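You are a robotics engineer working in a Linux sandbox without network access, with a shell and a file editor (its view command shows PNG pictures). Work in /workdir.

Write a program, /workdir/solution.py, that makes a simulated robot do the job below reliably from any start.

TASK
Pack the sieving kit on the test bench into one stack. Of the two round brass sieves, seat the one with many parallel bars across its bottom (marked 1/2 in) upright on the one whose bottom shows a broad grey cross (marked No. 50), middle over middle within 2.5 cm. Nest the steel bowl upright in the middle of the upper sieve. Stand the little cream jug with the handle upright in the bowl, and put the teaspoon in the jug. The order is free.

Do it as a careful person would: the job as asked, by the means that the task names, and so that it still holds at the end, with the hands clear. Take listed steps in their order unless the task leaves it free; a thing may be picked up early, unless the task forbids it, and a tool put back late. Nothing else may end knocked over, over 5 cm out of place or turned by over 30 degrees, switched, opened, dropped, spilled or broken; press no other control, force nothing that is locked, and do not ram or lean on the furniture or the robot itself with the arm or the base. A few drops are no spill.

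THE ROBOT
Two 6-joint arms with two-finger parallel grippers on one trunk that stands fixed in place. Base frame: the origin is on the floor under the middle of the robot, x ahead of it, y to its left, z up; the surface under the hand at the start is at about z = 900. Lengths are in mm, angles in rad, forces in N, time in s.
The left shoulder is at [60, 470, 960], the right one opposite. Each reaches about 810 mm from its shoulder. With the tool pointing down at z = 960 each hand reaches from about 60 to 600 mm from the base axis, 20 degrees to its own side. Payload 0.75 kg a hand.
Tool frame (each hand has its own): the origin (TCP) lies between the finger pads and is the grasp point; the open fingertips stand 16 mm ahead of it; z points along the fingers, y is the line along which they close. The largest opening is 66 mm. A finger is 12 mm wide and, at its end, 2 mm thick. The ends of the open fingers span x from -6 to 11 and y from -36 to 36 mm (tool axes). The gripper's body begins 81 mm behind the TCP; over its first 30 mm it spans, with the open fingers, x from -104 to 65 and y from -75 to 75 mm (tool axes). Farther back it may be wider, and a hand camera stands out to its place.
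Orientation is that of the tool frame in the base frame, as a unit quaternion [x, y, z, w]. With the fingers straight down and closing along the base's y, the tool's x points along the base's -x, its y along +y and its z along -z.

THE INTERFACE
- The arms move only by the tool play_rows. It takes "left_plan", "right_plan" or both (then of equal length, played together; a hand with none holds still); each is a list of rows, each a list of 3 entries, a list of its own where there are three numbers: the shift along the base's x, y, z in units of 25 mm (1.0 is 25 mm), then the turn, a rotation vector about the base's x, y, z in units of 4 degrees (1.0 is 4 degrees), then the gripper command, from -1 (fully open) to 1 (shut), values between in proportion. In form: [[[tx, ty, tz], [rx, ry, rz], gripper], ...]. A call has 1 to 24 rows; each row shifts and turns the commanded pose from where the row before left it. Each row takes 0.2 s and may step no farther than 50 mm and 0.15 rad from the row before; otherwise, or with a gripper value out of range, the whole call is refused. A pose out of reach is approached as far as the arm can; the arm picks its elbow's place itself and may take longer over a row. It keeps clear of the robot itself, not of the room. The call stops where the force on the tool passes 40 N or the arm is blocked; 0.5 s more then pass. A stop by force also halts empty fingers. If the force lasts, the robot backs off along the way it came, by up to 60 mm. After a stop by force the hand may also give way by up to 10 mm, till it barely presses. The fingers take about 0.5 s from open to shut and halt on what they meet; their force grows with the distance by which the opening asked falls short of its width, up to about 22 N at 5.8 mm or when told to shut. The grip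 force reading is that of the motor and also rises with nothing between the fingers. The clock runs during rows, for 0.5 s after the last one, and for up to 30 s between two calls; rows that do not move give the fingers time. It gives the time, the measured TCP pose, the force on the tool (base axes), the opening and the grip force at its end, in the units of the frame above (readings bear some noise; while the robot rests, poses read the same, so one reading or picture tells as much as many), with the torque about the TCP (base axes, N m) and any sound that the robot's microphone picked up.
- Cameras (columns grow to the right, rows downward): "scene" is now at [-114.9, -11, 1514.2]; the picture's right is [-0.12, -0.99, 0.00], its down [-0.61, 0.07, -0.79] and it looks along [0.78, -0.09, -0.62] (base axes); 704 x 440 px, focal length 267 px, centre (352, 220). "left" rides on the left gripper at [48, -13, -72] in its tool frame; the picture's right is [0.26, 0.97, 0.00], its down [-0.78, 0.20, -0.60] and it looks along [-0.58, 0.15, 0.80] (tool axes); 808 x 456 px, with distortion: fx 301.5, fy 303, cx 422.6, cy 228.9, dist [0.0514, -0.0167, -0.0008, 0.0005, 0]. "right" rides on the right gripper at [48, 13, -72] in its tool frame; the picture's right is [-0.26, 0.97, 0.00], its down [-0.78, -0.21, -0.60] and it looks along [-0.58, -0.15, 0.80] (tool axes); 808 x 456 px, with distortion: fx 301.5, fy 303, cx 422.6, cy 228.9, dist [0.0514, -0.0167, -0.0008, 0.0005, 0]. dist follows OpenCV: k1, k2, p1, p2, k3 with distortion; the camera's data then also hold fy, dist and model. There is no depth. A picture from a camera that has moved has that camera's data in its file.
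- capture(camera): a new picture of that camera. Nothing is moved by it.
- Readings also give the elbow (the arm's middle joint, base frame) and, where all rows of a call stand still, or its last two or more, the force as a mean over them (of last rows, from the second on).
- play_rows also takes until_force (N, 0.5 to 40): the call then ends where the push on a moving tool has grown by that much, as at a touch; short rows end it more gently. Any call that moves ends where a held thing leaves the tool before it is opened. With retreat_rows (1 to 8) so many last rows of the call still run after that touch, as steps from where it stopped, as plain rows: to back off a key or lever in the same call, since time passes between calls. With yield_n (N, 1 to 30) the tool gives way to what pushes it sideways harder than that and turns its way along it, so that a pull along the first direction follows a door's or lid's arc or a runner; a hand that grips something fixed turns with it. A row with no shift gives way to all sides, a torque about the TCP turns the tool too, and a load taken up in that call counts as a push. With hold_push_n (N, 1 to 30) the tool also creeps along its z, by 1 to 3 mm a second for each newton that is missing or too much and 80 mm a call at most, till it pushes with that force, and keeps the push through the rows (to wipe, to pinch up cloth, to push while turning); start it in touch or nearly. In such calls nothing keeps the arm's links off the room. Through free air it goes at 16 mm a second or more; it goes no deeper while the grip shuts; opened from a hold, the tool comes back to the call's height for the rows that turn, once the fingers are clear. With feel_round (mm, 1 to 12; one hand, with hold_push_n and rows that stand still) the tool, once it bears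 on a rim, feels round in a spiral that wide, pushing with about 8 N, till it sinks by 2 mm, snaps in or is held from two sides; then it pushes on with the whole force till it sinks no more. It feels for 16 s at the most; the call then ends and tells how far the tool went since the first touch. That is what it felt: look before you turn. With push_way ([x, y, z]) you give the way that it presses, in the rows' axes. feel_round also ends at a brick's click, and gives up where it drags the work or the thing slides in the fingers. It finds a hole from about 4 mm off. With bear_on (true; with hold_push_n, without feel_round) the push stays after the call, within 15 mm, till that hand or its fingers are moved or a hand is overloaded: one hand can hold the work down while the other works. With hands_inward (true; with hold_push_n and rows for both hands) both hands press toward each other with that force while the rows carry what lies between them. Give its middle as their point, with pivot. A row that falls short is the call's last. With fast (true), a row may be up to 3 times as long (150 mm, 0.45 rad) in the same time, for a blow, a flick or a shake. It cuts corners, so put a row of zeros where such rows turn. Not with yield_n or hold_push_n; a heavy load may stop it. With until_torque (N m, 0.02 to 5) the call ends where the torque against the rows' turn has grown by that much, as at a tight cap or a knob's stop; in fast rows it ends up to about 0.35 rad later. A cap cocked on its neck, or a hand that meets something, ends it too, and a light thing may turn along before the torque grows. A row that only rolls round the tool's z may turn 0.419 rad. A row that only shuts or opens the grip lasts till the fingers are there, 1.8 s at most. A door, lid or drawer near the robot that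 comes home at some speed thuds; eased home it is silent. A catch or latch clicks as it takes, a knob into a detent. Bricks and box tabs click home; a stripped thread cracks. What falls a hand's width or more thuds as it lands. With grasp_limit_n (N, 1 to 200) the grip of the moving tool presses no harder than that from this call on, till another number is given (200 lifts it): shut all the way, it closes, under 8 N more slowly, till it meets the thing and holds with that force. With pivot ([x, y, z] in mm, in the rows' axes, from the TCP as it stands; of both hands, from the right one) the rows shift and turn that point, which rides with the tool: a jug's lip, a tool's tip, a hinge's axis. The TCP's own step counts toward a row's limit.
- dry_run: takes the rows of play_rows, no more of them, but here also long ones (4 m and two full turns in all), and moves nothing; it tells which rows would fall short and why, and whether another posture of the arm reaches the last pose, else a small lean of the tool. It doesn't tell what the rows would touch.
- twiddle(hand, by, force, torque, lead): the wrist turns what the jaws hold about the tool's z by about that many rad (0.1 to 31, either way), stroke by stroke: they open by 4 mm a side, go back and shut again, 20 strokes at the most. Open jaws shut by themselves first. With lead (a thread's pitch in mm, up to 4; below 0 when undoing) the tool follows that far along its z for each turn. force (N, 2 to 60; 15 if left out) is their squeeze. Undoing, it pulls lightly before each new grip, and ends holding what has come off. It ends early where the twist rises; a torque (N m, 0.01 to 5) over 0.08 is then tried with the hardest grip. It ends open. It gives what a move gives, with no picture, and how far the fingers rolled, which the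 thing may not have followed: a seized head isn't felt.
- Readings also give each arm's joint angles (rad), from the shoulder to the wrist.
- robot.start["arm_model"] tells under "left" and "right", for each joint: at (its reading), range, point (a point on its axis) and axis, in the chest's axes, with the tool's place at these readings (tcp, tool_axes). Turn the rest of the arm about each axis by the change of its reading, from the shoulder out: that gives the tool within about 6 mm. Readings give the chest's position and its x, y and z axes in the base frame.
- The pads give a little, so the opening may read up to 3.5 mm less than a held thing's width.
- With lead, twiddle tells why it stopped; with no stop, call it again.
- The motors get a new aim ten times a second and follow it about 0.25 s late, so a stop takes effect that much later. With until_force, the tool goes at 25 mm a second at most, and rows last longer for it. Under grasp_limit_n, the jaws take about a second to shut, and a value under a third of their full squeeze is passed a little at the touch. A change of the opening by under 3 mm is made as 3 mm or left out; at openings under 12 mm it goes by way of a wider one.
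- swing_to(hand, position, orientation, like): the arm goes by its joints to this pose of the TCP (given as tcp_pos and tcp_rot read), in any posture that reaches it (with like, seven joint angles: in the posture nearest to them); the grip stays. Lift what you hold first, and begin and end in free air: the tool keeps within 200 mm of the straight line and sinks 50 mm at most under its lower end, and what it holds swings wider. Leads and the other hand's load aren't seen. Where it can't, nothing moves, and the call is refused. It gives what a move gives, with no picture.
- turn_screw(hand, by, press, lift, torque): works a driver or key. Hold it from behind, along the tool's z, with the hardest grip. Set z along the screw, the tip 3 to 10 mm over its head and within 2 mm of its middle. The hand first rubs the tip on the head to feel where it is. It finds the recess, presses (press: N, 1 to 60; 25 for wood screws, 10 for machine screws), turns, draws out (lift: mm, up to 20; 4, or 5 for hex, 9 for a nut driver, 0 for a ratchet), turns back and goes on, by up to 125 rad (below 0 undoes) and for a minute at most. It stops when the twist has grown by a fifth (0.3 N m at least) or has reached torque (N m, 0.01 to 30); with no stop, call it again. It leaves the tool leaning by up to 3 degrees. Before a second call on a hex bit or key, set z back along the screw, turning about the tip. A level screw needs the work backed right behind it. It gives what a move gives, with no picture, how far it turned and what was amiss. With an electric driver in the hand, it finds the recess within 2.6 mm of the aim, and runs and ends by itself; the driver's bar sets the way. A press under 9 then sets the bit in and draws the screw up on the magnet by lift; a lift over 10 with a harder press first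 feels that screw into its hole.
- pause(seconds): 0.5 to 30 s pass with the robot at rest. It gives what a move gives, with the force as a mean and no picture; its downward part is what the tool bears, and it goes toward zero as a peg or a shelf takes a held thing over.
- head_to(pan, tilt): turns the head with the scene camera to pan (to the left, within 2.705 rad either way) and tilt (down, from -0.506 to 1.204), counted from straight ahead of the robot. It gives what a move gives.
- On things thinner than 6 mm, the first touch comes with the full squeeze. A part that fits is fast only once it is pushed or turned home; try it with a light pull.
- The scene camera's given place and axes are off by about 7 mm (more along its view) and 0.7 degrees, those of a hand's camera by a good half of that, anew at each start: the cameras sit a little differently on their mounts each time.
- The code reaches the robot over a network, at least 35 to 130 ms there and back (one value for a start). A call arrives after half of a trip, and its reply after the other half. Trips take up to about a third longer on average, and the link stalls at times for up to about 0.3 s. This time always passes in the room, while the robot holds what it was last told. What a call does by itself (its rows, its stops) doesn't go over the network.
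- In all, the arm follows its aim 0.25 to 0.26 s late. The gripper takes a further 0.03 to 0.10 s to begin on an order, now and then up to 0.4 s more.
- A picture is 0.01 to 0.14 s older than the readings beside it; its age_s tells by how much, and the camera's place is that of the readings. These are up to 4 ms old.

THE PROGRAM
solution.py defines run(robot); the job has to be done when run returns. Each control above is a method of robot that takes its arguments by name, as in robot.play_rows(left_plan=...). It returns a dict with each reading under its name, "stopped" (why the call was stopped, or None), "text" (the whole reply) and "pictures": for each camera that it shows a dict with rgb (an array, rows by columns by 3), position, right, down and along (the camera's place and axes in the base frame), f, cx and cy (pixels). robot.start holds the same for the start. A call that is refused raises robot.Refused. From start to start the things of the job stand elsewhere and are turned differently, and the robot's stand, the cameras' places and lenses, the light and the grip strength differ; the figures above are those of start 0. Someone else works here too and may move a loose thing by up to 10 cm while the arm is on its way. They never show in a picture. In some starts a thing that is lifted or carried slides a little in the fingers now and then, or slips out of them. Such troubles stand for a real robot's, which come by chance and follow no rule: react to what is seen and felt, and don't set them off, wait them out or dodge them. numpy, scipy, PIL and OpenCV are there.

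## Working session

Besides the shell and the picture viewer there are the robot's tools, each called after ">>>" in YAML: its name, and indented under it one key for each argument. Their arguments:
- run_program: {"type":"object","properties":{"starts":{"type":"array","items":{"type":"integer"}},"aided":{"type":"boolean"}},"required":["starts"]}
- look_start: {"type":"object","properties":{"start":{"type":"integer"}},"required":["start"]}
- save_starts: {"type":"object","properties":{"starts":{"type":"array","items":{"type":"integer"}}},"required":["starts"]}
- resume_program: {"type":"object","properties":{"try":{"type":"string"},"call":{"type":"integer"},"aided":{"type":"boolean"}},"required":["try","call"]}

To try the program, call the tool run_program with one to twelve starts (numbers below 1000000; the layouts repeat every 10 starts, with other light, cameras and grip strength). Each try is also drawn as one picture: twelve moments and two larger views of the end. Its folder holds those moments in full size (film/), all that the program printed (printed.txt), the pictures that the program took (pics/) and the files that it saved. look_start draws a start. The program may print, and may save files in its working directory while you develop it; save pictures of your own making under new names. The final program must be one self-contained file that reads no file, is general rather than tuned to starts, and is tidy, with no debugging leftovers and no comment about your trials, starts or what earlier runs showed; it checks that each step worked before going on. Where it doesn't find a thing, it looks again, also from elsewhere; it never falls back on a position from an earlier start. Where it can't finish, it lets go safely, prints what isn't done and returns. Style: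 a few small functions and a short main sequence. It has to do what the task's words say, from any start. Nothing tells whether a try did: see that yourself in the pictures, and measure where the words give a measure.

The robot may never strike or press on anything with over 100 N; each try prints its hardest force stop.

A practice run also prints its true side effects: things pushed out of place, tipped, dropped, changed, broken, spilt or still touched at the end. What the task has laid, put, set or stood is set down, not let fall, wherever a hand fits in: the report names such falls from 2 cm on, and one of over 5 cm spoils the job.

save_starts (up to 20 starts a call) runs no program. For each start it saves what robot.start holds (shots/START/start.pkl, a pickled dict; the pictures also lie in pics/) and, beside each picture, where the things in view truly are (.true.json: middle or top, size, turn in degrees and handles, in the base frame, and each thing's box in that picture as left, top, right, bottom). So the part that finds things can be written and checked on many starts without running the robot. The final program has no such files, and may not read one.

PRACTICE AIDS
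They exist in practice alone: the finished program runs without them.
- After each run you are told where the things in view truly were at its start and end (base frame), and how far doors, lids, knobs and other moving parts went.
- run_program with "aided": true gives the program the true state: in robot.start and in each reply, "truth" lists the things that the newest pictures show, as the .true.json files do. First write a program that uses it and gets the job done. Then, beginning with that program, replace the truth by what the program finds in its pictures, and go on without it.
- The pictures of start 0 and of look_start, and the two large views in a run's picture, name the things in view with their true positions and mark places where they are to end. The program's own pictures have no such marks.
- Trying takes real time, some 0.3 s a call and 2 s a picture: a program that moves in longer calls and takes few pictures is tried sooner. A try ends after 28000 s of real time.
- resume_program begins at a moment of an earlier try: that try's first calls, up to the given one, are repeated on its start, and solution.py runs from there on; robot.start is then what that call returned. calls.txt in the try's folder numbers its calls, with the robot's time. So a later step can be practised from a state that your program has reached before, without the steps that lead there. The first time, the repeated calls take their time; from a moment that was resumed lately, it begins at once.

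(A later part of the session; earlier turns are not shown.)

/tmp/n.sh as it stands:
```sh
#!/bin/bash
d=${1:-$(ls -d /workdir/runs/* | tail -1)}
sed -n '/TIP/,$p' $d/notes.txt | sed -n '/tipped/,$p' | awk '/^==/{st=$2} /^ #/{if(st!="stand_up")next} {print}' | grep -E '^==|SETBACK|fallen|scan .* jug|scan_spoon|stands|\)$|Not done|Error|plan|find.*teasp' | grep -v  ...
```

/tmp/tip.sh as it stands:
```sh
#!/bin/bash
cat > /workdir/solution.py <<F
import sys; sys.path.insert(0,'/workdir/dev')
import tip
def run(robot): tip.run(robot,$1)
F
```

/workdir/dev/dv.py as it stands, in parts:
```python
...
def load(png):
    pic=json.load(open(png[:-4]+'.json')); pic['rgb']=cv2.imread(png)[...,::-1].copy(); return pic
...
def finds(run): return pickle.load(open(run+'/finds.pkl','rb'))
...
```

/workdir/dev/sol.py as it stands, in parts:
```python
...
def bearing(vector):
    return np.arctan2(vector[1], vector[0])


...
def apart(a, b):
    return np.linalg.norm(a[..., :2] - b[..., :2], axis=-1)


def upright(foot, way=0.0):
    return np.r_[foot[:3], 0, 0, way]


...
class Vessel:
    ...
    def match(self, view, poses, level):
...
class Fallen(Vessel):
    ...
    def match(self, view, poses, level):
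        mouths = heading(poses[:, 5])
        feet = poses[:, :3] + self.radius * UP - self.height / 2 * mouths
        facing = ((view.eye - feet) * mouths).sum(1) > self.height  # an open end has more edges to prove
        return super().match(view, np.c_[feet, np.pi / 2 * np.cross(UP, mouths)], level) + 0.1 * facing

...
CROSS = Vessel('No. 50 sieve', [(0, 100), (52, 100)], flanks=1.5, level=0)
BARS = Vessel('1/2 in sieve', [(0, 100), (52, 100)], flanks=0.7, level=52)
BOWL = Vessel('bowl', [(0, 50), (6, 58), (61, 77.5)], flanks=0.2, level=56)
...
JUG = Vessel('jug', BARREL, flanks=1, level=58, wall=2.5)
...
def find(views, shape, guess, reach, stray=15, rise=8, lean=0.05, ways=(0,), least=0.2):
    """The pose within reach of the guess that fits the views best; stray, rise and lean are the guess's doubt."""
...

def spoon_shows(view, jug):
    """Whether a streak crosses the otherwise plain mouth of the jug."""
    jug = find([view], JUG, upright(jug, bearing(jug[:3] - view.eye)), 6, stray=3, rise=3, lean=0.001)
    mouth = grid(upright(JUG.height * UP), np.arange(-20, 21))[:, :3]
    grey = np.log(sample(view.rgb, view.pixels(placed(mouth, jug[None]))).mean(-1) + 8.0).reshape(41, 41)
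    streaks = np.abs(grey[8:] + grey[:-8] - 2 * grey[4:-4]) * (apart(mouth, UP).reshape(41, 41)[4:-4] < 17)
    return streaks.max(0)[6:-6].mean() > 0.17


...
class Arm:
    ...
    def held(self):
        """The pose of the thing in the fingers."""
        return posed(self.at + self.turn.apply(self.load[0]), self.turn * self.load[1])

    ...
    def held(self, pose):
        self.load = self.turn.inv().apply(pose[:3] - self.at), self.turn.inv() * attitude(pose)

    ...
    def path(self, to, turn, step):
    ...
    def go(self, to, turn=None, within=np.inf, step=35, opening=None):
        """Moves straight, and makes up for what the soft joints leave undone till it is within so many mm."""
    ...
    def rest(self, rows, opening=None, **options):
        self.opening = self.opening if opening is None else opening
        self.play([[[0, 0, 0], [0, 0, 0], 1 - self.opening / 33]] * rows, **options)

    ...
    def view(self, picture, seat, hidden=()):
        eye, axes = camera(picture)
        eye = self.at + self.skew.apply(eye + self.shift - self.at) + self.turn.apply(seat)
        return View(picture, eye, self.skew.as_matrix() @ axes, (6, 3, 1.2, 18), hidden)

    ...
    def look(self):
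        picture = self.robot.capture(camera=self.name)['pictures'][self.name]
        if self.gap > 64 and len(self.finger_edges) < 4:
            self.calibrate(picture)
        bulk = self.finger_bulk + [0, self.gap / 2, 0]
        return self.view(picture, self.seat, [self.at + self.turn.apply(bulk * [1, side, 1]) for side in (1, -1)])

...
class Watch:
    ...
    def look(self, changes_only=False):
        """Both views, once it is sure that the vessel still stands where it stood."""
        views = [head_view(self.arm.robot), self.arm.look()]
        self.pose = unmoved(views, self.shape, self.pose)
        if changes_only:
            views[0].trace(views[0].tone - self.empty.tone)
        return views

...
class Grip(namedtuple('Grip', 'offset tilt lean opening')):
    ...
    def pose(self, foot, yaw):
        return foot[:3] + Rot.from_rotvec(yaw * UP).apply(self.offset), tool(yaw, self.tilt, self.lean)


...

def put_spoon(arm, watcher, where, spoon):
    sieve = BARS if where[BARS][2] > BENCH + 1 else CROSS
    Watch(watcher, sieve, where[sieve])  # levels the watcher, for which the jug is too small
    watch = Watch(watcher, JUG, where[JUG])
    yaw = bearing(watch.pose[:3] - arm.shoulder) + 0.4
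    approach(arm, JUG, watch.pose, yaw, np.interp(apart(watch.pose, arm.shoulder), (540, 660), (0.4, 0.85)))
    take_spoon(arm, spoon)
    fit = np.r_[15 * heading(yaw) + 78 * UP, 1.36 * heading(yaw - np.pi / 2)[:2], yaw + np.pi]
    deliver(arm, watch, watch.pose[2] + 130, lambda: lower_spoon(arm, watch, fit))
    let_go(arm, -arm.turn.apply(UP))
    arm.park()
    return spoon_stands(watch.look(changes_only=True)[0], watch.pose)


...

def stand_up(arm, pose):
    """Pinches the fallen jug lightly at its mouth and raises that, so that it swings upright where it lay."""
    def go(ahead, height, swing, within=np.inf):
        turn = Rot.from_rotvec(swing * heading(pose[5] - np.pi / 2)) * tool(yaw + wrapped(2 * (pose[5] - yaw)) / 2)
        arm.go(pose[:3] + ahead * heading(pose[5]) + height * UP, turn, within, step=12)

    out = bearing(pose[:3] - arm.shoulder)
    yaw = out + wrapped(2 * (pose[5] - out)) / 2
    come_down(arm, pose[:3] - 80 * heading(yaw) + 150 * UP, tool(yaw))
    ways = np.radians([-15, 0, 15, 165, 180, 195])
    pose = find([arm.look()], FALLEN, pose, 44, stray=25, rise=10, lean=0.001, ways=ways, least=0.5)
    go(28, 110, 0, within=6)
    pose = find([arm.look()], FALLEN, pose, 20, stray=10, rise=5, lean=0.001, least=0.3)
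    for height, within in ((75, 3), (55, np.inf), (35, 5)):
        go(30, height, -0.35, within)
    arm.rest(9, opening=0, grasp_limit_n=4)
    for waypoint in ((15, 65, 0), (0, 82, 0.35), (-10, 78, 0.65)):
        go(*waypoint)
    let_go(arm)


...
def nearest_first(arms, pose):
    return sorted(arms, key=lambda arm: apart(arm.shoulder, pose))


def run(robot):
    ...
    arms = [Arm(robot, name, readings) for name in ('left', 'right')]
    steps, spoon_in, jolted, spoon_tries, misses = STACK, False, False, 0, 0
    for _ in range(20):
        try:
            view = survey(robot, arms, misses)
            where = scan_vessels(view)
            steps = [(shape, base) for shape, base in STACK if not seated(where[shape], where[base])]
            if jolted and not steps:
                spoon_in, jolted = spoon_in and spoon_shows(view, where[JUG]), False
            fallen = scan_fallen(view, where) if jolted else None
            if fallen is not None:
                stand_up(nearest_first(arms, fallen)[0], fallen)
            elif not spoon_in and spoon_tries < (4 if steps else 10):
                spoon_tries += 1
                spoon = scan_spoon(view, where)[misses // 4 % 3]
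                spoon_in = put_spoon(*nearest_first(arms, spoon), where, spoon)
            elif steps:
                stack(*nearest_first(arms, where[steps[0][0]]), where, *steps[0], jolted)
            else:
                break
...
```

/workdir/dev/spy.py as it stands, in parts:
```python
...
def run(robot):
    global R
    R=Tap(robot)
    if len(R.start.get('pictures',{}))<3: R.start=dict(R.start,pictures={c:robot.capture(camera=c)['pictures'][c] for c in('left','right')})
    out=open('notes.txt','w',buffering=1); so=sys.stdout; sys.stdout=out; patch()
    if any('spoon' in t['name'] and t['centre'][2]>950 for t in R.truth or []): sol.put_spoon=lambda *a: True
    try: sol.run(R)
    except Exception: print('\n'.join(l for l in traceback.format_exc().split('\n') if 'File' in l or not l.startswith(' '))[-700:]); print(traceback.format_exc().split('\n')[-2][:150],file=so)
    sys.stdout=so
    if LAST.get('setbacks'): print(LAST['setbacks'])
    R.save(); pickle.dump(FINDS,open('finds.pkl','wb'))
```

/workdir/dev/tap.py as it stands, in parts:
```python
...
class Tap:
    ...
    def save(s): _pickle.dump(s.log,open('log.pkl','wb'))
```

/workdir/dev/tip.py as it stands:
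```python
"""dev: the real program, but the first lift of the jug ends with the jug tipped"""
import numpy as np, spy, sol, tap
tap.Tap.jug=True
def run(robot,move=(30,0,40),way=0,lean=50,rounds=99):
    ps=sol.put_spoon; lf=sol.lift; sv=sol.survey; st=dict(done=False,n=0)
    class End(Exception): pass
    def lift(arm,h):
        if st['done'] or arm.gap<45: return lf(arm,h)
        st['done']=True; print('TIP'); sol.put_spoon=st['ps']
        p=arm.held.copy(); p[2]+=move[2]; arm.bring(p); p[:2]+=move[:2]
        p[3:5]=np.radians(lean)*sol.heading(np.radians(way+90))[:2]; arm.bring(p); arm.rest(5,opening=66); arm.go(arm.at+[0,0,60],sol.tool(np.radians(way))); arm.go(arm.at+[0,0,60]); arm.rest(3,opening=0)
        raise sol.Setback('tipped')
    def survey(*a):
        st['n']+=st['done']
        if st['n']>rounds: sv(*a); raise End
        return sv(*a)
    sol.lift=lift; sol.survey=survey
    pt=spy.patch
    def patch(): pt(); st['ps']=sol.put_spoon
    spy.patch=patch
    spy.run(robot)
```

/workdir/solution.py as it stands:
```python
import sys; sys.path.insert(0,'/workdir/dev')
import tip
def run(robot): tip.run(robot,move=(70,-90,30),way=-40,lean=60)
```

```bash
cd /workdir; grep -h -B3 -A1 "1/2 in sieve is not" runs/056_start202/notes.txt runs/055_start202/notes.txt | grep -E "find" | cut -c1-150 | head -8; grep -h "find \['l.*1/2 in" runs/056_start202/notes.txt | head -2 | cut -c1-150;  grep -h "find \['r.*1/2 in" runs/056_start202/notes.txt | cut -c1-150; python3 - <<'E'
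from PIL import Image
import glob
d='/workdir/runs/056_start202/'
ims=[Image.open(d+'v107r.jpg'),Image.open(sorted(glob.glob(d+'v07*l.jpg'))[0])]
M=Image.new('RGB',(1100,310)); [M.paste(i.resize((550,310)),(550*k,0)) for k,i in enumerate(ims)]; M.save('/tmp/m.png')
E
```

```text
    find ['s106'] 1/2 in sieve q0.54 [427 -13 952] d[-1  0  0] lean [0 0 0] ERR [-15   9   0] true [442 -22 952] tilt 0 yaw -28.0
    find ['r107'] 1/2 in sieve q0.25 [436  31 970] d[ 9 44 18] lean [0 2 0] ERR [-6 53 18] true [442 -22 952] tilt 0 yaw -28.0
    find ['s153'] 1/2 in sieve q0.54 [427 -13 952] d[-1 -1  0] lean [0 0 0] ERR [-15   9   0] true [442 -22 952] tilt 0 yaw -28.0
    find ['r154'] 1/2 in sieve q0.23 [413   9 952] d[-14  22   0] lean [-2 -2  0] ERR [-29  31   0] true [442 -22 952] tilt 0 yaw -28.0
    find ['s159'] 1/2 in sieve q0.54 [428 -14 952] d[-2 -1  0] lean [0 0 0] ERR [-14   8   0] true [442 -22 952] tilt 0 yaw -28.0
    find ['r160'] 1/2 in sieve q0.24 [414  12 951] d[-13  26  -1] lean [-2 -2  0] ERR [-28  34  -1] true [442 -22 952] tilt 0 yaw -28.0
    find ['s165'] 1/2 in sieve q0.56 [431 -13 952] d[-1  0  0] lean [0 0 0] ERR [-11   9   0] true [442 -22 952] tilt 0 yaw -28.0
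    find ['r166'] 1/2 in sieve q0.24 [413  10 953] d[-17  24   1] lean [-2 -1  0] ERR [-29  32   1] true [442 -22 952] tilt 0 yaw -28.0
    find ['l70'] 1/2 in sieve q0.69 [451 -20 955] d[24 -7  3] lean [-1 -1  0] ERR [9 2 3] true [442 -22 952] tilt 0 yaw -28.0
    find ['l89'] 1/2 in sieve q0.69 [450 -18 949] d[18 -4 -3] lean [0 0 0] ERR [ 8  4 -3] true [442 -22 952] tilt 0 yaw -28.0
    find ['r107'] 1/2 in sieve q0.25 [436  31 970] d[ 9 44 18] lean [0 2 0] ERR [-6 53 18] true [442 -22 952] tilt 0 yaw -28.0
    find ['r132'] 1/2 in sieve q0.40 [476 -32 957] d[ 45 -19   5] lean [ 2 -4  0] ERR [ 34 -10   5] true [442 -22 952] tilt 0 yaw -28.0
    find ['r154'] 1/2 in sieve q0.23 [413   9 952] d[-14  22   0] lean [-2 -2  0] ERR [-29  31   0] true [442 -22 952] tilt 0 yaw -28.0
    find ['r160'] 1/2 in sieve q0.24 [414  12 951] d[-13  26  -1] lean [-2 -2  0] ERR [-28  34  -1] true [442 -22 952] tilt 0 yaw -28.0
    find ['r166'] 1/2 in sieve q0.24 [413  10 953] d[-17  24   1] lean [-2 -1  0] ERR [-29  32   1] true [442 -22 952] tilt 0 yaw -28.0
    find ['r172'] 1/2 in sieve q0.25 [428  26 950] d[ 1 38 -2] lean [-1  4  0] ERR [-14  48  -2] true [442 -22 952] tilt 0 yaw -28.0
```

View /tmp/m.png

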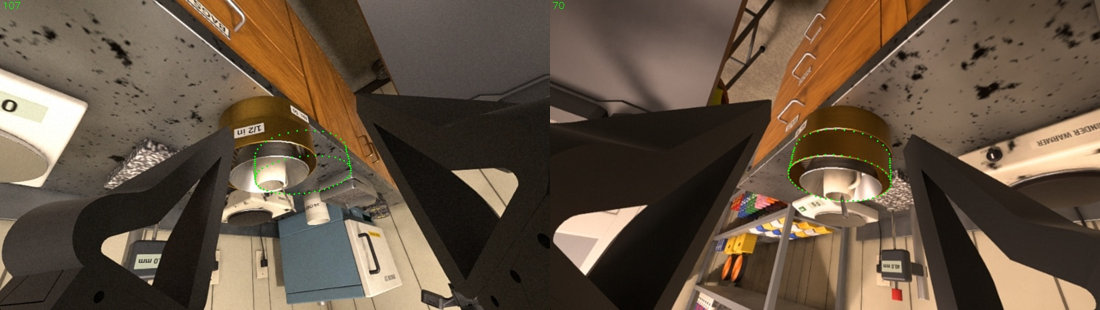

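```bash
cd /workdir; grep -E "shift|^== (put|stack)|find \['r" runs/056_start202/notes.txt | sed -E 's/ERR.*//; s/ +/ /g' | cut -c1-100 | sed -n '1,32p'; sed -n '/#105 r/p' runs/056_start202/notes.txt | cut -c1-100
```

```text
== stack ['right', 'left', 'jug', 'bowl']
 shift [-16. -1. -3.] skew [ 2.4 -1.3 0. ]
 find ['r11'] jug q0.63 [ 370 -263 896] d[-18 -20 -4] lean [-1 3 0] 
 shift [-7. 16. 0.] skew [ 1. -3.3 0. ]
 find ['r13'] jug q0.76 [ 386 -244 899] d[-2 -1 -1] lean [0 0 0] 
 shift [-6. 16. 1.] skew [ 1.5 -3.8 -0. ]
== stack ['right', 'left', 'jug', 'bowl']
 shift [-11. -5. -7.] skew [ 2.2 -1.4 0. ]
 find ['r39'] jug q0.59 [ 472 -335 894] d[ -4 -15 -6] lean [2 0 0] 
 shift [-7. 15. -0.] skew [-0.6 -3.7 0.1]
 find ['r41'] jug q0.56 [ 476 -314 898] d[ 0 6 -2] lean [0 0 0] 
 shift [-7. 10. 2.] skew [-0.9 -3.6 0.1]
== put_spoon ['right', 'left']
 shift [-21. 4. 3.] skew [ 3. -0.7 -0. ]
 shift [-17. 4. 1.] skew [ 3. -0.8 -0. ]
 find ['r78'] jug q0.58 [444 -27 954] d[ 13 -17 -4] lean [-1 0 0] 
 shift [-13. 15. 3.] skew [ 0.2 -3.8 0. ]
 find ['r81'] teaspoon q0.04 [ 322 -459 896] d[-24 -7 -4] lean [ 0 0 277] 
== put_spoon ['right', 'left']
 shift [-17. 4. 5.] skew [ 3.2 -0.6 -0. ]
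 shift [-15. 5. 3.] skew [ 3.2 -0.6 -0. ]
 find ['r96'] jug q0.59 [443 -30 957] d[ 9 -19 -1] lean [-2 0 0] 
 shift [-10. 14. -1.] skew [ 2.4 -4.1 -0. ]
 find ['r99'] teaspoon q0.03 [ 381 -456 900] d[35 0 0] lean [ 0 0 250] 
== put_spoon ['left', 'right']
 find ['r107'] 1/2 in sieve q0.25 [436 31 970] d[ 9 44 18] lean [0 2 0] 
== put_spoon ['right', 'left']
 shift [-19. 5. 4.] skew [ 2.9 -0.3 -0. ]
 shift [-16. 4. 2.] skew [ 2.9 -0.4 -0. ]
 find ['r121'] jug q0.66 [446 -26 959] d[ 15 -16 1] lean [-1 0 0] 
 shift [-14. 14. -2.] skew [ 3. -3.7 -0.1]
 find ['r124'] teaspoon q0.04 [ 323 -457 902] d[-23 -1 2] lean [ 0 0 276] 
 #105 r d [ -2 240 -35] at [ 248 -232 1136] F [ 0 -2  6] gap 66.0  
```

```bash
cd /workdir; cat > dev/t46.py <<'E'
import sys,glob,pickle,numpy as np,os,time
sys.path.insert(0,'/workdir/dev'); import dv,sol
from sol import *
S={s.name:s for s in (CROSS,BARS,BOWL)}; ch=0; n=0; far=[]
for d in sorted(glob.glob('runs/02[5-9]*')+glob.glob('runs/05[56]*')):
    if not os.path.exists(d+'/finds.pkl'): continue
    for f in pickle.load(open(d+'/finds.pkl','rb')):
        if f['kind']!='find' or f['shape'] not in S or f['k'].get('reach')!=60: continue
        k=dict(f['k'],least=-1); k.pop('reach'); v=dv.view(d,f['views'][0]); t=time.time()
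        p=find([v],S[f['shape']],f['guess'],84,**k); q=S[f['shape']].match(v,p[None],2)[0]; n+=1; far.append(int(np.abs(p-f['guess'])[:2].max()))
        if apart(p,f['pose'])>8: print(d[5:],f['views'][0]['cam'],f['views'][0]['n'],f['shape'],'was',(f['pose']-f['guess'])[:3].round(),'%.2f now'%f['q'],(p-f['guess'])[:3].round(),np.degrees(p[3:5]).round(),'%.2f %.1fs'%(q,time.time()-t))
print(n,sorted(far)[-25:])
E
python3 dev/t46.py
```

```text
055_start202 right 160 1/2 in sieve was [ 49. -12.  -1.] 0.40 now [ 38. -27.   7.] [ 2. -3.] 0.43 0.6s
056_start202 right 166 1/2 in sieve was [-17.  24.   1.] 0.24 now [-13.  30.   3.] [-1.  1.] 0.25 0.6s
128 [22, 22, 22, 22, 23, 23, 23, 24, 24, 25, 25, 26, 28, 29, 29, 30, 31, 32, 33, 35, 38, 39, 40, 44, 45]
```

```bash
cd /workdir; python3 - <<'E'
s=open('dev/sol.py').read()
s=s.replace('''def spoon_shows(view, jug):
    """Whether a streak crosses the otherwise plain mouth of the jug."""''','''def spoon_shows(view, jug, contrast):
    """Whether a streak crosses the otherwise plain mouth of the jug."""''')
s=s.replace("[6:-6].mean() > 0.17","[6:-6].mean() > contrast")
s=s.replace("spoon_shows(view, where[JUG]), False","spoon_shows(view, where[JUG], 0.17), False")
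s=s.replace("def put_spoon(arm, watcher, where, spoon):","def put_spoon(arm, watcher, where, spoon, perhaps_in):")
s=s.replace("""(540, 660), (0.4, 0.85)))
""","""(540, 660), (0.4, 0.85)))
    if perhaps_in and spoon_shows(arm.look(), watch.pose, 0.42):
        return True
""")
s=s.replace("where, spoon)\n            elif steps","where, spoon, perhaps_in=spoon_tries > 1)\n            elif steps")
open('dev/sol.py','w').write(s)
s=open('dev/spy.py').read()
s=s.replace("sol.put_spoon=lambda *a: True","sol.put_spoon=lambda *a,**k: True")
open('dev/spy.py','w').write(s)
E
cat >> dev/tip.py <<'E'
def real(robot,seed=0,cycles=60):
    """repeats the jug's lift until it is lost, then leaves the rest to the real program"""
    lf=sol.lift; st=dict(done=False); rng=np.random.default_rng(seed)
    def lift(arm,h):
        if st['done'] or arm.gap<45: return lf(arm,h)
        st['done']=True; print('TIP'); sol.put_spoon=st['ps']; p=arm.held.copy(); at=arm.at; turn=arm.turn; g0=arm.gap
        for c in range(cycles):
            arm.rest(1+rng.integers(3))
            try: lf(arm,h)
            except sol.Setback: print('tipped in cycle',c); raise
            if abs(arm.gap-g0)>2.5: print('tipped? gap',arm.gap); return
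            arm.go(at+[0,0,30],turn,step=25); arm.go(at+[0,0,6],turn,step=12); arm.rest(4,opening=66); arm.go(at,turn); arm.rest(4,opening=0); arm.held=sol.upright(p[:3]+arm.at-at,p[5])
        print('tipped never'); return lf(arm,h)
    sol.lift=lift
    pt=spy.patch
    def patch(): pt(); st['ps']=sol.put_spoon
    spy.patch=patch
    spy.run(robot)
E
sed 's/tip.run/tip.real/' /tmp/tip.sh > /tmp/real.sh; chmod +x /tmp/real.sh; /tmp/real.sh "seed=1"
```

```text
(no output)
```

>>> resume_program:
  try: "030_start202"
  call: 124
  aided: true

```text
start 202: the program ran to its end; ended at 419 s after 180 calls; force stops 3, the hardest at 40 N; side effects: none; picture: runs/057_start202/film.png
truly, at the start (base frame, mm): test sieve middle [480.0, 210.0, 926.0], turned 0.0 degrees; test sieve middle [442.0, -18.0, 926.0], turned -85.0 degrees; weighing bowl middle [438.0, -396.0, 930.0], turned 172.0 degrees; creamer jug middle [394.0, -242.0, 937.0], turned 98.0 degrees; teaspoon middle [460.0, -165.0, 907.0], turned 0.0 degrees; pan of damp stone middle [460.0, 440.0, 952.0], turned -87.0 degrees; pan of damp stone middle [460.0, 440.0, 917.0], turned -90.0 degrees; tin of asphalt binder middle [460.0, 610.0, 927.0], turned 0.0 degrees; asphalt core middle [460.0, 720.0, 931.0], turned 0.0 degrees; sample cup middle [610.0, 440.0, 955.0], turned 0.0 degrees; sample oven power switch middle [556.0, 665.0, 957.0], turned to -12.0 degrees (shut -12.0, open 12.0); sample oven door middle [545.0, 773.0, 1137.0], turned to 0.0 degrees (shut 0.0, open 110.0); gauge plunger middle [705.0, -100.0, 1093.0], slid to -0.0 (shut 0.0, open 75.0)
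truly, at the end (base frame, mm): test sieve middle [429.0, -28.0, 978.0], turned -31.0 degrees; test sieve middle [442.0, -18.0, 926.0], turned -85.0 degrees; weighing bowl middle [426.0, -13.0, 986.0], turned -143.0 degrees; creamer jug middle [427.0, -3.0, 997.0], turned 83.0 degrees; teaspoon middle [412.0, -17.0, 1023.0], turned 13.0 degrees; pan of damp stone middle [460.0, 440.0, 952.0], turned -87.0 degrees; pan of damp stone middle [460.0, 440.0, 917.0], turned -90.0 degrees; tin of asphalt binder middle [460.0, 610.0, 927.0], turned 0.0 degrees; asphalt core middle [460.0, 720.0, 931.0], turned 0.0 degrees; sample oven power switch middle [556.0, 665.0, 957.0], turned to -12.0 degrees (shut -12.0, open 12.0); sample cup middle [610.0, 440.0, 955.0], turned 0.0 degrees; sample oven door middle [545.0, 773.0, 1137.0], turned to 0.0 degrees (shut 0.0, open 110.0); bench balance tare key middle [599.0, -455.0, 938.0], slid to -0.0 (shut 0.0, open 3.0)
truly, parts that move: sample oven power switch turns from -12 (shut) to 12 (open) degrees: -12 at the start, -12 to -12 on the way, -12 at the end; sample oven door turns from 0 (shut) to 110 (open) degrees: 0 at the start, 0 to 0 on the way, 0 at the end; gauge plunger slides from 0 (shut) to 75 (open) mm: -0 at the start, -0 to -0 on the way, -0 at the end; bench balance tare key slides from 0 (shut) to 3 (open) mm: -0 at the start, -0 to -0 on the way, -0 at the end; hot plate dial turns from 0 (shut) to 140 (open) degrees: 0 at the start, 0 to 0 on the way, 0 at the end; bags drawer slides from 0 (shut) to 368 (open) mm: 0 at the start, 0 to 0 on the way, 0 at the end
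['#36 ng left the tool; the commanded pose is now the measured one', '#57  after the stop); the commanded pose is now the measured one', '#78  after the stop); the commanded pose is now the measured one', '#98  after the stop); the commanded pose is now the measured one', '#117 ng left the tool; the commanded pose is now the measured one']
```

```bash
/tmp/n.sh "" 32
```

```text
 scan ['s43'] jug q0.47 [ 394 -192 900] ERR [-27 30 12] true [ 421 -222 888] tilt 86 yaw 151.0
== stand_up ['right']
 find ['r46'] fallen jug q0.70 [ 429 -233 902] d[ 15 -22 2] ERR [ 9 -12 14] true [ 421 -222 888] tilt 86 yaw 151.0
 find ['r49'] fallen jug q0.40 [ 421 -228 904] d[-8 6 3] ERR [ 0 -6 17] true [ 421 -222 888] tilt 86 yaw 151.0
 #56 r d [0 0 0] at [ 437 -200 950] gap 61.2 ([411, -217, 925], 86) ([450, -185, 909], 13)
 #57 r d [ -9 -14 20] at [ 437 -202 950] gap 61.9 the force on the tool passed its limit at 40 N (the readings ([412, -219, 929], 
!! SETBACK ('the force on the tool passed its limit at 40 N (the readings are from after the stop); 
 scan ['s64'] jug q0.46 [ 393 -192 900] ERR [-31 32 12] true [ 424 -224 888] tilt 86 yaw 149.0
== stand_up ['right']
 find ['r67'] fallen jug q0.68 [ 435 -233 898] d[ 22 -22 -2] ERR [12 -9 10] true [ 424 -224 888] tilt 86 yaw 149.0
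 find ['r70'] fallen jug q0.40 [ 424 -229 905] d[-11 4 7] ERR [ 1 -5 17] true [ 424 -224 888] tilt 86 yaw 149.0
 #77 r d [0 0 0] at [ 441 -202 949] gap 60.9 ([414, -219, 925], 86) ([450, -185, 909], 14)
 #78 r d [ -9 -14 20] at [ 441 -204 951] gap 61.5 the force on the tool passed its limit at 40 N (the readings ([414, -221, 929], 
!! SETBACK ('the force on the tool passed its limit at 40 N (the readings are from after the stop); 
 scan ['s85'] jug q0.44 [ 399 -194 900] ERR [-27 32 12] true [ 426 -226 888] tilt 86 yaw 145.0
== stand_up ['right']
 find ['r88'] fallen jug q0.67 [ 438 -233 897] d[ 22 -21 -3] ERR [12 -8 9] true [ 426 -226 888] tilt 86 yaw 145.0
 find ['r90'] fallen jug q0.39 [ 426 -230 904] d[-12 3 7] ERR [ 0 -4 17] true [ 426 -226 888] tilt 86 yaw 145.0
 #97 r d [0 0 0] at [ 444 -205 948] gap 61.5 ([416, -220, 925], 86) ([452, -189, 909], 15)
 #98 r d [-10 -13 21] at [ 444 -206 950] gap 61.5 the force on the tool passed its limit at 40 N (the readings ([416, -221, 929], 
!! SETBACK ('the force on the tool passed its limit at 40 N (the readings are from after the stop); 
 scan ['s105'] jug q0.43 [ 403 -196 900] ERR [-25 32 12] true [ 428 -228 888] tilt 86 yaw 143.0
== stand_up ['right']
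 find ['r108'] fallen jug q0.69 [ 435 -240 903] d[ 14 -25 3] ERR [ 7 -12 16] true [ 428 -228 888] tilt 86 yaw 143.0
 find ['r111'] fallen jug q0.44 [ 428 -233 904] d[-7 8 1] ERR [ 1 -5 17] true [ 428 -228 888] tilt 86 yaw 143.0
 #116 r d [0 0 0] at [ 447 -209 940] gap 61.5 ([420, -223, 925], 86) ([455, -193, 909], 8)
 #117 r d [ -9 -11 29] at [ 439 -218 948] gap 58.5 the held thing left the tool; 933], 69) ([453, -196, 929], 11)
!! SETBACK ('the held thing left the tool; 
 scan ['s124'] jug q0.41 [ 400 -199 900] ERR [-27 34 12] true [ 427 -233 888] tilt 86 yaw 139.0
== stand_up ['right']
 find ['r127'] fallen jug q0.68 [ 435 -245 904] d[ 19 -25 4] ERR [ 7 -12 17] true [ 427 -233 888] tilt 86 yaw 139.0
 find ['r130'] fallen jug q0.45 [ 427 -237 905] d[-7 8 1] ERR [ 0 -4 17] true [ 427 -233 888] tilt 86 yaw 139.0
```

```bash
cd /workdir; python3 - <<'E'
s=open('dev/sol.py').read()
s=s.replace('''def stand_up(arm, pose):
    """Pinches the fallen jug lightly at its mouth and raises that, so that it swings upright where it lay."""''','''def stand_up(arm, pose, pile):
    """Pinches the fallen jug lightly at its mouth and swings it upright where it lay, leaning away from the pile."""''')
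s=s.replace('''    for height, within in ((75, 3), (55, np.inf), (35, 5)):
        go(30, height, -0.35, within)
    arm.rest(9, opening=0, grasp_limit_n=4)
    for waypoint in ((15, 65, 0), (0, 82, 0.35), (-10, 78, 0.65)):
        go(*waypoint)
''','''    first = 0.3 * np.cos(pose[5] - bearing(pile - pose)) - 0.3
    for height, within in ((75, 3), (55, np.inf), (35, 5)):
        go(29, height, first, within)
    arm.rest(9, opening=0, grasp_limit_n=7)
    for ahead, height, swing in ((15, 65, 0.35), (0, 82, 0.7), (-10, 78, 1)):
        go(ahead, height, first + swing)
''')
s=s.replace("stand_up(nearest_first(arms, fallen)[0], fallen)","stand_up(nearest_first(arms, fallen)[0], fallen, where[CROSS])")
open('dev/sol.py','w').write(s)
E
/tmp/real.sh "seed=2"
```

```text
(no output)
```

>>> resume_program:
  try: "030_start202"
  call: 124
  aided: true

```text
start 202: the program ran to its end; ended at 320 s after 106 calls; force stops 0; side effects: none; picture: runs/058_start202/film.png
truly, at the start (base frame, mm): test sieve middle [480.0, 210.0, 926.0], turned 0.0 degrees; test sieve middle [442.0, -18.0, 926.0], turned -85.0 degrees; weighing bowl middle [438.0, -396.0, 930.0], turned 172.0 degrees; creamer jug middle [394.0, -242.0, 937.0], turned 98.0 degrees; teaspoon middle [460.0, -165.0, 907.0], turned 0.0 degrees; pan of damp stone middle [460.0, 440.0, 952.0], turned -87.0 degrees; pan of damp stone middle [460.0, 440.0, 917.0], turned -90.0 degrees; tin of asphalt binder middle [460.0, 610.0, 927.0], turned 0.0 degrees; asphalt core middle [460.0, 720.0, 931.0], turned 0.0 degrees; sample cup middle [610.0, 440.0, 955.0], turned 0.0 degrees; sample oven power switch middle [556.0, 665.0, 957.0], turned to -12.0 degrees (shut -12.0, open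 12.0); sample oven door middle [545.0, 773.0, 1137.0], turned to 0.0 degrees (shut 0.0, open 110.0); gauge plunger middle [705.0, -100.0, 1093.0], slid to -0.0 (shut 0.0, open 75.0)
truly, at the end (base frame, mm): test sieve middle [442.0, -22.0, 978.0], turned -28.0 degrees; test sieve middle [442.0, -18.0, 926.0], turned -85.0 degrees; weighing bowl middle [442.0, -17.0, 986.0], turned -147.0 degrees; creamer jug middle [442.0, -8.0, 997.0], turned 84.0 degrees; teaspoon middle [428.0, -24.0, 1023.0], turned 15.0 degrees; pan of damp stone middle [460.0, 440.0, 952.0], turned -87.0 degrees; pan of damp stone middle [460.0, 440.0, 917.0], turned -90.0 degrees; tin of asphalt binder middle [460.0, 610.0, 927.0], turned 0.0 degrees; asphalt core middle [460.0, 720.0, 931.0], turned 0.0 degrees; sample oven power switch middle [556.0, 665.0, 957.0], turned to -12.0 degrees (shut -12.0, open 12.0); sample cup middle [610.0, 440.0, 955.0], turned 0.0 degrees; sample oven door middle [545.0, 773.0, 1137.0], turned to 0.0 degrees (shut 0.0, open 110.0); bench balance tare key middle [599.0, -455.0, 938.0], slid to -0.0 (shut 0.0, open 3.0)
truly, parts that move: sample oven power switch turns from -12 (shut) to 12 (open) degrees: -12 at the start, -12 to -12 on the way, -12 at the end; sample oven door turns from 0 (shut) to 110 (open) degrees: 0 at the start, 0 to 0 on the way, 0 at the end; gauge plunger slides from 0 (shut) to 75 (open) mm: -0 at the start, -0 to -0 on the way, -0 at the end; bench balance tare key slides from 0 (shut) to 3 (open) mm: -0 at the start, -0 to -0 on the way, -0 at the end; hot plate dial turns from 0 (shut) to 140 (open) degrees: 0 at the start, 0 to 0 on the way, 0 at the end; bags drawer slides from 0 (shut) to 368 (open) mm: 0 at the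 start, 0 to 0 on the way, 0 at the end
['#20 ng left the tool; the commanded pose is now the measured one']
```

```bash
/tmp/n.sh "" 26
```

```text
 scan ['s27'] jug q0.42 [ 381 -207 900] ERR [-26 30 12] true [ 407 -237 888] tilt 86 yaw 151.0
== stand_up ['right']
 find ['r30'] fallen jug q0.71 [ 416 -246 903] d[ 15 -20 3] ERR [ 9 -10 15] true [ 407 -237 888] tilt 86 yaw 151.0
 find ['r33'] fallen jug q0.40 [ 407 -242 906] d[-8 5 3] ERR [ 0 -5 18] true [ 407 -237 888] tilt 86 yaw 151.0
 #38 r d [0 0 0] at [ 422 -215 938] gap 60.5 ([397, -232, 925], 87) ([418, -189, 910], 18)
 #39 r d [ -7 -14 32] at [ 415 -230 956] gap 58.1 ([393, -245, 943], 70) ([419, -200, 938], 8)
 #40 r d [ -8 -12 32] at [ 407 -241 990] gap 58.1 ([392, -253, 970], 48) ([415, -223, 981], 37)
 #41 r d [-4 -9 -6] at [ 403 -250 985] gap 58.1 ([393, -261, 960], 32) ([416, -236, 981], 53)
 scan ['s48'] jug q0.44 [ 403 -204 900] ERR [-29 31 12] true [ 432 -235 888] tilt 86 yaw 150.0
== stand_up ['right']
 find ['r51'] fallen jug q0.68 [ 444 -239 896] d[ 21 -17 -4] ERR [12 -4 9] true [ 432 -235 888] tilt 86 yaw 150.0
 find ['r53'] fallen jug q0.40 [ 431 -239 905] d[-13 0 9] ERR [ 0 -4 17] true [ 432 -235 888] tilt 86 yaw 150.0
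 #60 r d [0 0 0] at [ 445 -214 944] gap 61.2 ([421, -230, 925], 87) ([447, -195, 909], 2)
 #61 r d [ -6 -12 26] at [ 440 -225 957] gap 61.2 ([420, -235, 934], 69) ([449, -198, 930], 15)
 #62 r d [ -8 -14 30] at [ 432 -238 989] gap 61.2 ([424, -236, 960], 25) ([447, -214, 985], 60)
 #63 r d [ -6 -10 -6] at [ 426 -247 986] gap 61.2 ([425, -244, 956], 9) ([444, -228, 988], 76)
 scan ['s70'] jug q0.71 [ 417 -251 900] ERR [-8 12 0] true [ 425 -263 900] tilt 0 yaw 114.0
== stack ['right', 'left', 'jug', 'bowl']
 plan ((-1, 0, 56), array([50., 80., 50.]))
 scan ['s104'] jug q0.61 [433 -14 958] ERR [-8 7 -2] true [441 -21 960] tilt 0 yaw 84.0
```

```bash
cd /workdir; sed -i 's/((15, 65, 0.35), (0, 82, 0.7), (-10, 78, 1))/((15, 65, 0.4), (0, 80, 0.8), (-10, 68, 1.15))/' dev/sol.py; /tmp/real.sh "seed=3"
```

```text
(no output)
```

>>> resume_program:
  try: "030_start201"
  call: 172
  aided: true

```text
start 201: the program ran to its end; ended at 341 s after 72 calls; force stops 0; side effects: none; picture: runs/059_start201/film.png
truly, at the start (base frame, mm): test sieve middle [427.0, 249.0, 926.0], turned 179.0 degrees; test sieve middle [430.0, 30.0, 926.0], turned 0.0 degrees; weighing bowl middle [400.0, -377.0, 930.0], turned -115.0 degrees; creamer jug middle [381.0, -224.0, 937.0], turned 3.0 degrees; teaspoon middle [410.0, -115.0, 907.0], turned 0.0 degrees; pan of damp stone middle [410.0, 490.0, 952.0], turned -87.0 degrees; pan of damp stone middle [410.0, 490.0, 917.0], turned -90.0 degrees; tin of asphalt binder middle [410.0, 660.0, 927.0], turned 0.0 degrees; sample cup middle [560.0, 490.0, 955.0], turned 0.0 degrees; sample oven power switch middle [506.0, 715.0, 957.0], turned to -12.0 degrees (shut -12.0, open 12.0); asphalt core middle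 [410.0, 770.0, 931.0], turned 0.0 degrees; bench balance tare key middle [549.0, -405.0, 938.0], slid to -0.0 (shut 0.0, open 3.0); gauge plunger middle [655.0, -50.0, 1093.0], slid to -0.0 (shut 0.0, open 75.0); sample oven door middle [495.0, 823.0, 1137.0], turned to 0.0 degrees (shut 0.0, open 110.0); hot plate dial middle [584.0, 235.0, 939.0], turned to 0.0 degrees (shut 0.0, open 140.0)
truly, at the end (base frame, mm): test sieve middle [430.0, 29.0, 978.0], turned 162.0 degrees; test sieve middle [430.0, 30.0, 926.0], turned 0.0 degrees; weighing bowl middle [430.0, 31.0, 986.0], turned -94.0 degrees; creamer jug middle [439.0, 35.0, 997.0], turned 16.0 degrees; teaspoon middle [436.0, 44.0, 1022.0], turned -125.0 degrees; pan of damp stone middle [410.0, 490.0, 952.0], turned -87.0 degrees; pan of damp stone middle [410.0, 490.0, 917.0], turned -90.0 degrees; tin of asphalt binder middle [410.0, 660.0, 927.0], turned 0.0 degrees; sample cup middle [560.0, 490.0, 955.0], turned 0.0 degrees; bench balance tare key middle [549.0, -405.0, 938.0], slid to -0.0 (shut 0.0, open 3.0); asphalt core middle [410.0, 770.0, 931.0], turned 0.0 degrees; sample oven door middle [495.0, 823.0, 1137.0], turned to 0.0 degrees (shut 0.0, open 110.0)
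truly, parts that move: sample oven power switch turns from -12 (shut) to 12 (open) degrees: -12 at the start, -12 to -12 on the way, -12 at the end; bench balance tare key slides from 0 (shut) to 3 (open) mm: -0 at the start, -0 to -0 on the way, -0 at the end; gauge plunger slides from 0 (shut) to 75 (open) mm: -0 at the start, -0 to -0 on the way, -0 at the end; sample oven door turns from 0 (shut) to 110 (open) degrees: 0 at the start, 0 to 0 on the way, 0 at the end; hot plate dial turns from 0 (shut) to 140 (open) degrees: 0 at the start, 0 to 0 on the way, 0 at the end; bags drawer slides from 0 (shut) to 368 (open) mm: 0 at the start, 0 to 0 on the way, 0 at the end
['#18 the fingers missed the jug']
```

```bash
/tmp/n.sh "" 26
```

```text
 scan ['s70'] jug q0.63 [415 29 958] ERR [-11 -2 -2] true [426 31 960] tilt 0 yaw 16.0
```

```bash
cd /workdir; grep -v '\.scan' runs/059_start201/notes.txt | sed -E 's/ +/ /g' | cut -c1-150 | sed -n '7,36p'; grep -n -A3 "TIP" runs/059_start201/notes.txt | cut -c1-150;  grep -n "tipped" runs/059_start201/notes.txt
```

```text
== survey []
 scan ['s4'] No. 50 sieve q0.50 [422 28 900] lean [0 0 0] ERR [-8 -2 0] true [430 30 900] tilt 0 yaw 0.0
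 scan ['s4'] 1/2 in sieve q0.60 [417 27 952] lean [0 0 0] ERR [-13 -2 0] true [430 29 952] tilt 0 yaw 162.0
 scan ['s4'] jug q0.73 [ 364 -223 900] lean [0 0 0] ERR [-4 2 0] true [ 368 -225 900] tilt 0 yaw 3.0
 scan ['s4'] bowl q0.78 [417 29 956] lean [0 0 0] ERR [-13 -2 0] true [430 31 956] tilt 0 yaw -94.0
== stack ['right', 'left', 'jug', 'bowl']
 #5 l d [ -9 -223 -31] at [ 242 248 1133] F [0 0 6] gap 65.3 
 find ['s6'] bowl q0.77 [417 29 956] d[0 0 0] lean [0 0 0] ERR [-13 -2 0] true [430 31 956] tilt 0 yaw -94.0
 find ['l7'] bowl q0.72 [431 37 957] d[14 8 1] lean [0 0 0] ERR [1 6 2] true [430 31 956] tilt 0 yaw -94.0
 shift [-13. -9. 1.] skew [0.4 0.3 0. ]
 plan ((-1, 0, 46), array([40., 30., 50.]))
 #8 r d [ 59 218 -85] at [ 307 -255 1090] F [ 0 -1 7] gap 66.0 
 #9 r d [ 3 2 -55] at [ 309 -250 1037] F [-1 0 7] gap 66.0 
 find ['s10'] jug q0.61 [ 364 -222 900] d[0 1 0] lean [0 0 0] ERR [-3 2 0] true [ 368 -225 900] tilt 0 yaw 3.0
 find ['r11'] jug q0.68 [ 355 -244 902] d[ -9 -21 2] lean [-3 -1 0] ERR [-12 -19 2] true [ 368 -225 900] tilt 0 yaw 3.0
 shift [-2. 6. -0.] skew [2.7 1. 0. ]
 #12 r d [ 16 -2 -36] at [ 326 -252 1000] F [0 1 8] gap 66.0 
 find ['r13'] jug q0.69 [ 364 -224 899] d[ 0 -1 -1] lean [0 0 0] ERR [-4 0 -1] true [ 368 -225 900] tilt 0 yaw 3.0
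 shift [-2. 6. 0.] skew [3. 0.6 0. ]
 #14 r d [ 6 3 -8] at [ 331 -251 990] F [-3 -2 4] gap 66.0 
 #15 r d [ 13 8 -14] at [ 342 -244 972] F [-8 -7 -1] gap 66.0 
 #16 r d [ 13 8 -13] at [ 354 -237 958] F [-9 -9 0] gap 66.0 
 #17 r d [ 11 7 -13] at [ 365 -230 946] F [-10 -8 0] gap 66.0 
 #18 r d [0 0 0] at [ 367 -229 946] F [-7 -8 0] gap 65.0 ([383, -221, 938], 0) ([388, -210, 967], 66)
!! SETBACK ('the fingers missed the jug',)
Looking again: the fingers missed the jug
== survey []
 #19 l d [ 8 223 30] at [ 248 467 1159] F [ -7 -1 -12] gap 65.3 
== let_go ['right']
 #20 r d [0 0 0] at [ 368 -228 946] F [-5 -6 0] gap 66.0 
90:TIP
91- #42 r d [0 0 0] at [ 371 -227  956] F [-5 -7  1] gap 64.0   ([384, -219, 938], 0) ([389, -208, 967], 66)
92- #43 r d [  0   0 145] at [ 374 -224 1085] F [  2   2 -10] gap 64.0   ([390, -217, 1069], 1) ([395, -206, 1098], 65)
93- #44 r d [-3 -4 16] at [ 372 -226 1101] F [  2   4 -11] gap 64.0   ([388, -219, 1086], 1) ([393, -209, 1115], 67)
102:tipped? gap 61.4
```

```bash
cd /workdir; python3 - <<'E'
import pickle,glob,os
L=pickle.load(open('/workdir/runs/059_start201/log.pkl','rb'))
for i in list(range(17,21))+list(range(40,52)):
    k,kw,r=L[i]; print(i,k,r.get('time'),r.get('right_finger_gap'),r.get('right_grasp_force'),len(kw.get('right_plan',[])),kw.get('grasp_limit_n'),end=' | ')
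print()
for d in sorted(glob.glob('runs/02[2-9]*')+glob.glob('runs/03[1-4]*')+glob.glob('runs/05*')):
    if not os.path.exists(d+'/log.pkl'): continue
    L=pickle.load(open(d+'/log.pkl','rb')); out=[]
    for i in range(1,len(L)-1):
        k,kw,r=L[i]
        for h in('left','right'):
            if h+'_plan' in kw and kw[h+'_plan'][-1][2]>0.9 and r[h+'_finger_gap']>50 and L[i-1][2].get(h+'_finger_gap',0)>65 and len(kw[h+'_plan'])==4 and not sum(abs(x) for x in kw[h+'_plan'][0][0]): out.append('%.1f/%.0f>%.1f'%(r[h+'_finger_gap'],r[h+'_grasp_force'],L[i+1][2][h+'_finger_gap']))
    if out: print(d[5:].replace('_start','/'),*out[:2],end='; ')
E
```

```text
17 play_rows 267.8 66.0 0.1 2 None | 18 play_rows 269.4 65.0 32.8 4 200 | 19 play_rows 272.1 65.0 33.0 0 None | 20 play_rows 273.3 66.0 0.0 3 None | 40 play_rows 295.8 66.0 0.1 2 None | 41 play_rows 297.3 64.0 33.2 4 200 | 42 play_rows 298.5 64.0 32.9 3 None | 43 play_rows 301.1 64.0 32.5 10 None | 44 play_rows 302.0 64.0 32.9 2 None | 45 play_rows 303.6 64.0 32.5 5 None | 46 play_rows 305.0 64.0 32.9 4 None | 47 play_rows 306.3 66.0 0.1 4 None | 48 play_rows 307.1 66.0 0.0 1 None | 49 play_rows 308.7 63.4 33.2 4 None | 50 play_rows 309.4 63.4 32.8 1 None | 51 play_rows 312.0 63.4 32.8 10 None | 
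022/42 61.9/21>0.0; 024/44 60.4/33>60.4; 024/48 60.1/33>60.1; 025/50 64.2/33>64.2; 025/51 61.3/33>61.3; 025/52 62.4/33>62.1; 025/53 60.8/33>60.8; 025/54 63.3/33>63.3; 025/58 60.5/23>0.0 55.1/23>0.0; 027/58 59.8/23>59.8; 028/42 62.3/21>62.3; 029/55 59.7/33>59.7; 029/57 61.1/25>61.1; 029/58 61.2/23>59.8; 029/59 64.7/33>63.6; 029/60 61.8/20>61.8; 029/62 59.6/20>59.6; 033/202 60.9/24>60.9; 034/201 64.7/33>64.7; 050/202 60.9/24>60.9; 051/202 60.9/23>60.9 61.2/24>61.2; 052/202 61.2/24>61.2; 053/202 61.2/24>61.2; 054/202 61.2/24>61.2 62.2/24>62.2; 055/202 61.2/24>61.2 63.6/24>63.6; 056/202 61.2/24>61.2 61.2/24>61.2; 057/202 60.9/24>60.9 60.2/24>60.2; 058/202 61.2/24>61.2 61.9/24>61.9; 059/201 65.0/33>65.0 64.0/33>64.0; 
```

```bash
cd /workdir; python3 - <<'E'
import pickle,glob,os,numpy as np
from scipy.spatial.transform import Rotation as R
for d in sorted(glob.glob('runs/02[4-9]*')+glob.glob('runs/03[34]*')+glob.glob('runs/05[49]*')):
    if not os.path.exists(d+'/log.pkl'): continue
    L=pickle.load(open(d+'/log.pkl','rb'))
    for i in range(1,len(L)-1):
        k,kw,r=L[i]
        for h in('left','right'):
            if h+'_plan' in kw and kw[h+'_plan'][-1][2]>0.9 and r[h+'_finger_gap']>50 and L[i-1][2].get(h+'_finger_gap',0)>65 and len(kw[h+'_plan'])==4 and not sum(abs(x) for x in kw[h+'_plan'][0][0]):
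                T=[t for t in r.get('truth') or [] if 'jug' in t['name']]
                if not T: continue
                t=T[0]; q=R.from_quat(r[h+'_tcp_rot']); z=q.apply([0,0,1]); yaw=np.degrees(np.arctan2(z[1],z[0])); 
                print(d[5:].replace('_start','/'),r[h+'_finger_gap'],'handle-yaw %d'%((t['yaw']-yaw+180)%360-180),'tilt %d'%np.degrees(np.arccos(-z[2])),'h %d'%(r[h+'_tcp_pos'][2]-900),t['size'],end=' | ')
E
```

```text
024/44 60.4 handle-yaw -32 tilt 50 h 61 [90.0, 63.0, 75.0] | 024/48 60.1 handle-yaw -1 tilt 34 h 63 [90.0, 63.0, 75.0] | 025/50 64.2 handle-yaw -12 tilt 43 h 58 [90.0, 63.0, 75.0] | 025/51 61.3 handle-yaw -4 tilt 49 h 61 [90.0, 63.0, 75.0] | 025/52 62.4 handle-yaw 21 tilt 38 h 59 [90.0, 63.0, 75.0] | 025/53 60.8 handle-yaw -6 tilt 42 h 67 [90.0, 63.0, 75.0] | 025/54 63.3 handle-yaw -12 tilt 48 h 58 [90.0, 63.0, 75.0] | 025/58 60.5 handle-yaw -2 tilt 34 h 62 [90.0, 63.0, 75.0] | 025/58 55.1 handle-yaw 81 tilt 27 h 27 [90.0, 63.0, 75.0] | 025/58 62.6 handle-yaw -154 tilt 32 h 56 [90.0, 63.0, 75.0] | 027/58 59.8 handle-yaw -2 tilt 40 h 25 [90.0, 63.0, 75.0] | 028/42 62.3 handle-yaw 4 tilt 16 h 31 [90.0, 63.0, 75.0] | 029/55 59.7 handle-yaw -32 tilt 25 h 30 [90.0, 63.0, 75.0] | 029/57 61.1 handle-yaw -34 tilt 50 h 60 [90.0, 63.0, 75.0] | 029/58 61.2 handle-yaw -18 tilt 24 h 25 [90.0, 63.0, 75.0] | 029/59 64.7 handle-yaw -12 tilt 45 h 51 [90.0, 63.0, 75.0] | 029/60 61.8 handle-yaw -31 tilt 34 h 39 [90.0, 63.0, 75.0] | 029/62 59.6 handle-yaw 32 tilt 26 h 26 [90.0, 63.0, 75.0] | 033/202 60.9 handle-yaw 25 tilt 27 h 28 [90.0, 63.0, 75.0] | 034/201 64.7 handle-yaw -22 tilt 38 h 45 [90.0, 63.0, 75.0] | 054/202 61.2 handle-yaw 25 tilt 27 h 30 [90.0, 63.0, 75.0] | 054/202 62.2 handle-yaw 35 tilt 48 h 54 [90.0, 63.0, 75.0] | 059/201 65.0 handle-yaw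 -22 tilt 39 h 46 [90.0, 63.0, 75.0] | 059/201 64.0 handle-yaw -22 tilt 49 h 55 [90.0, 63.0, 75.0] | 059/201 63.4 handle-yaw -23 tilt 49 h 56 [90.0, 63.0, 75.0] | 
```

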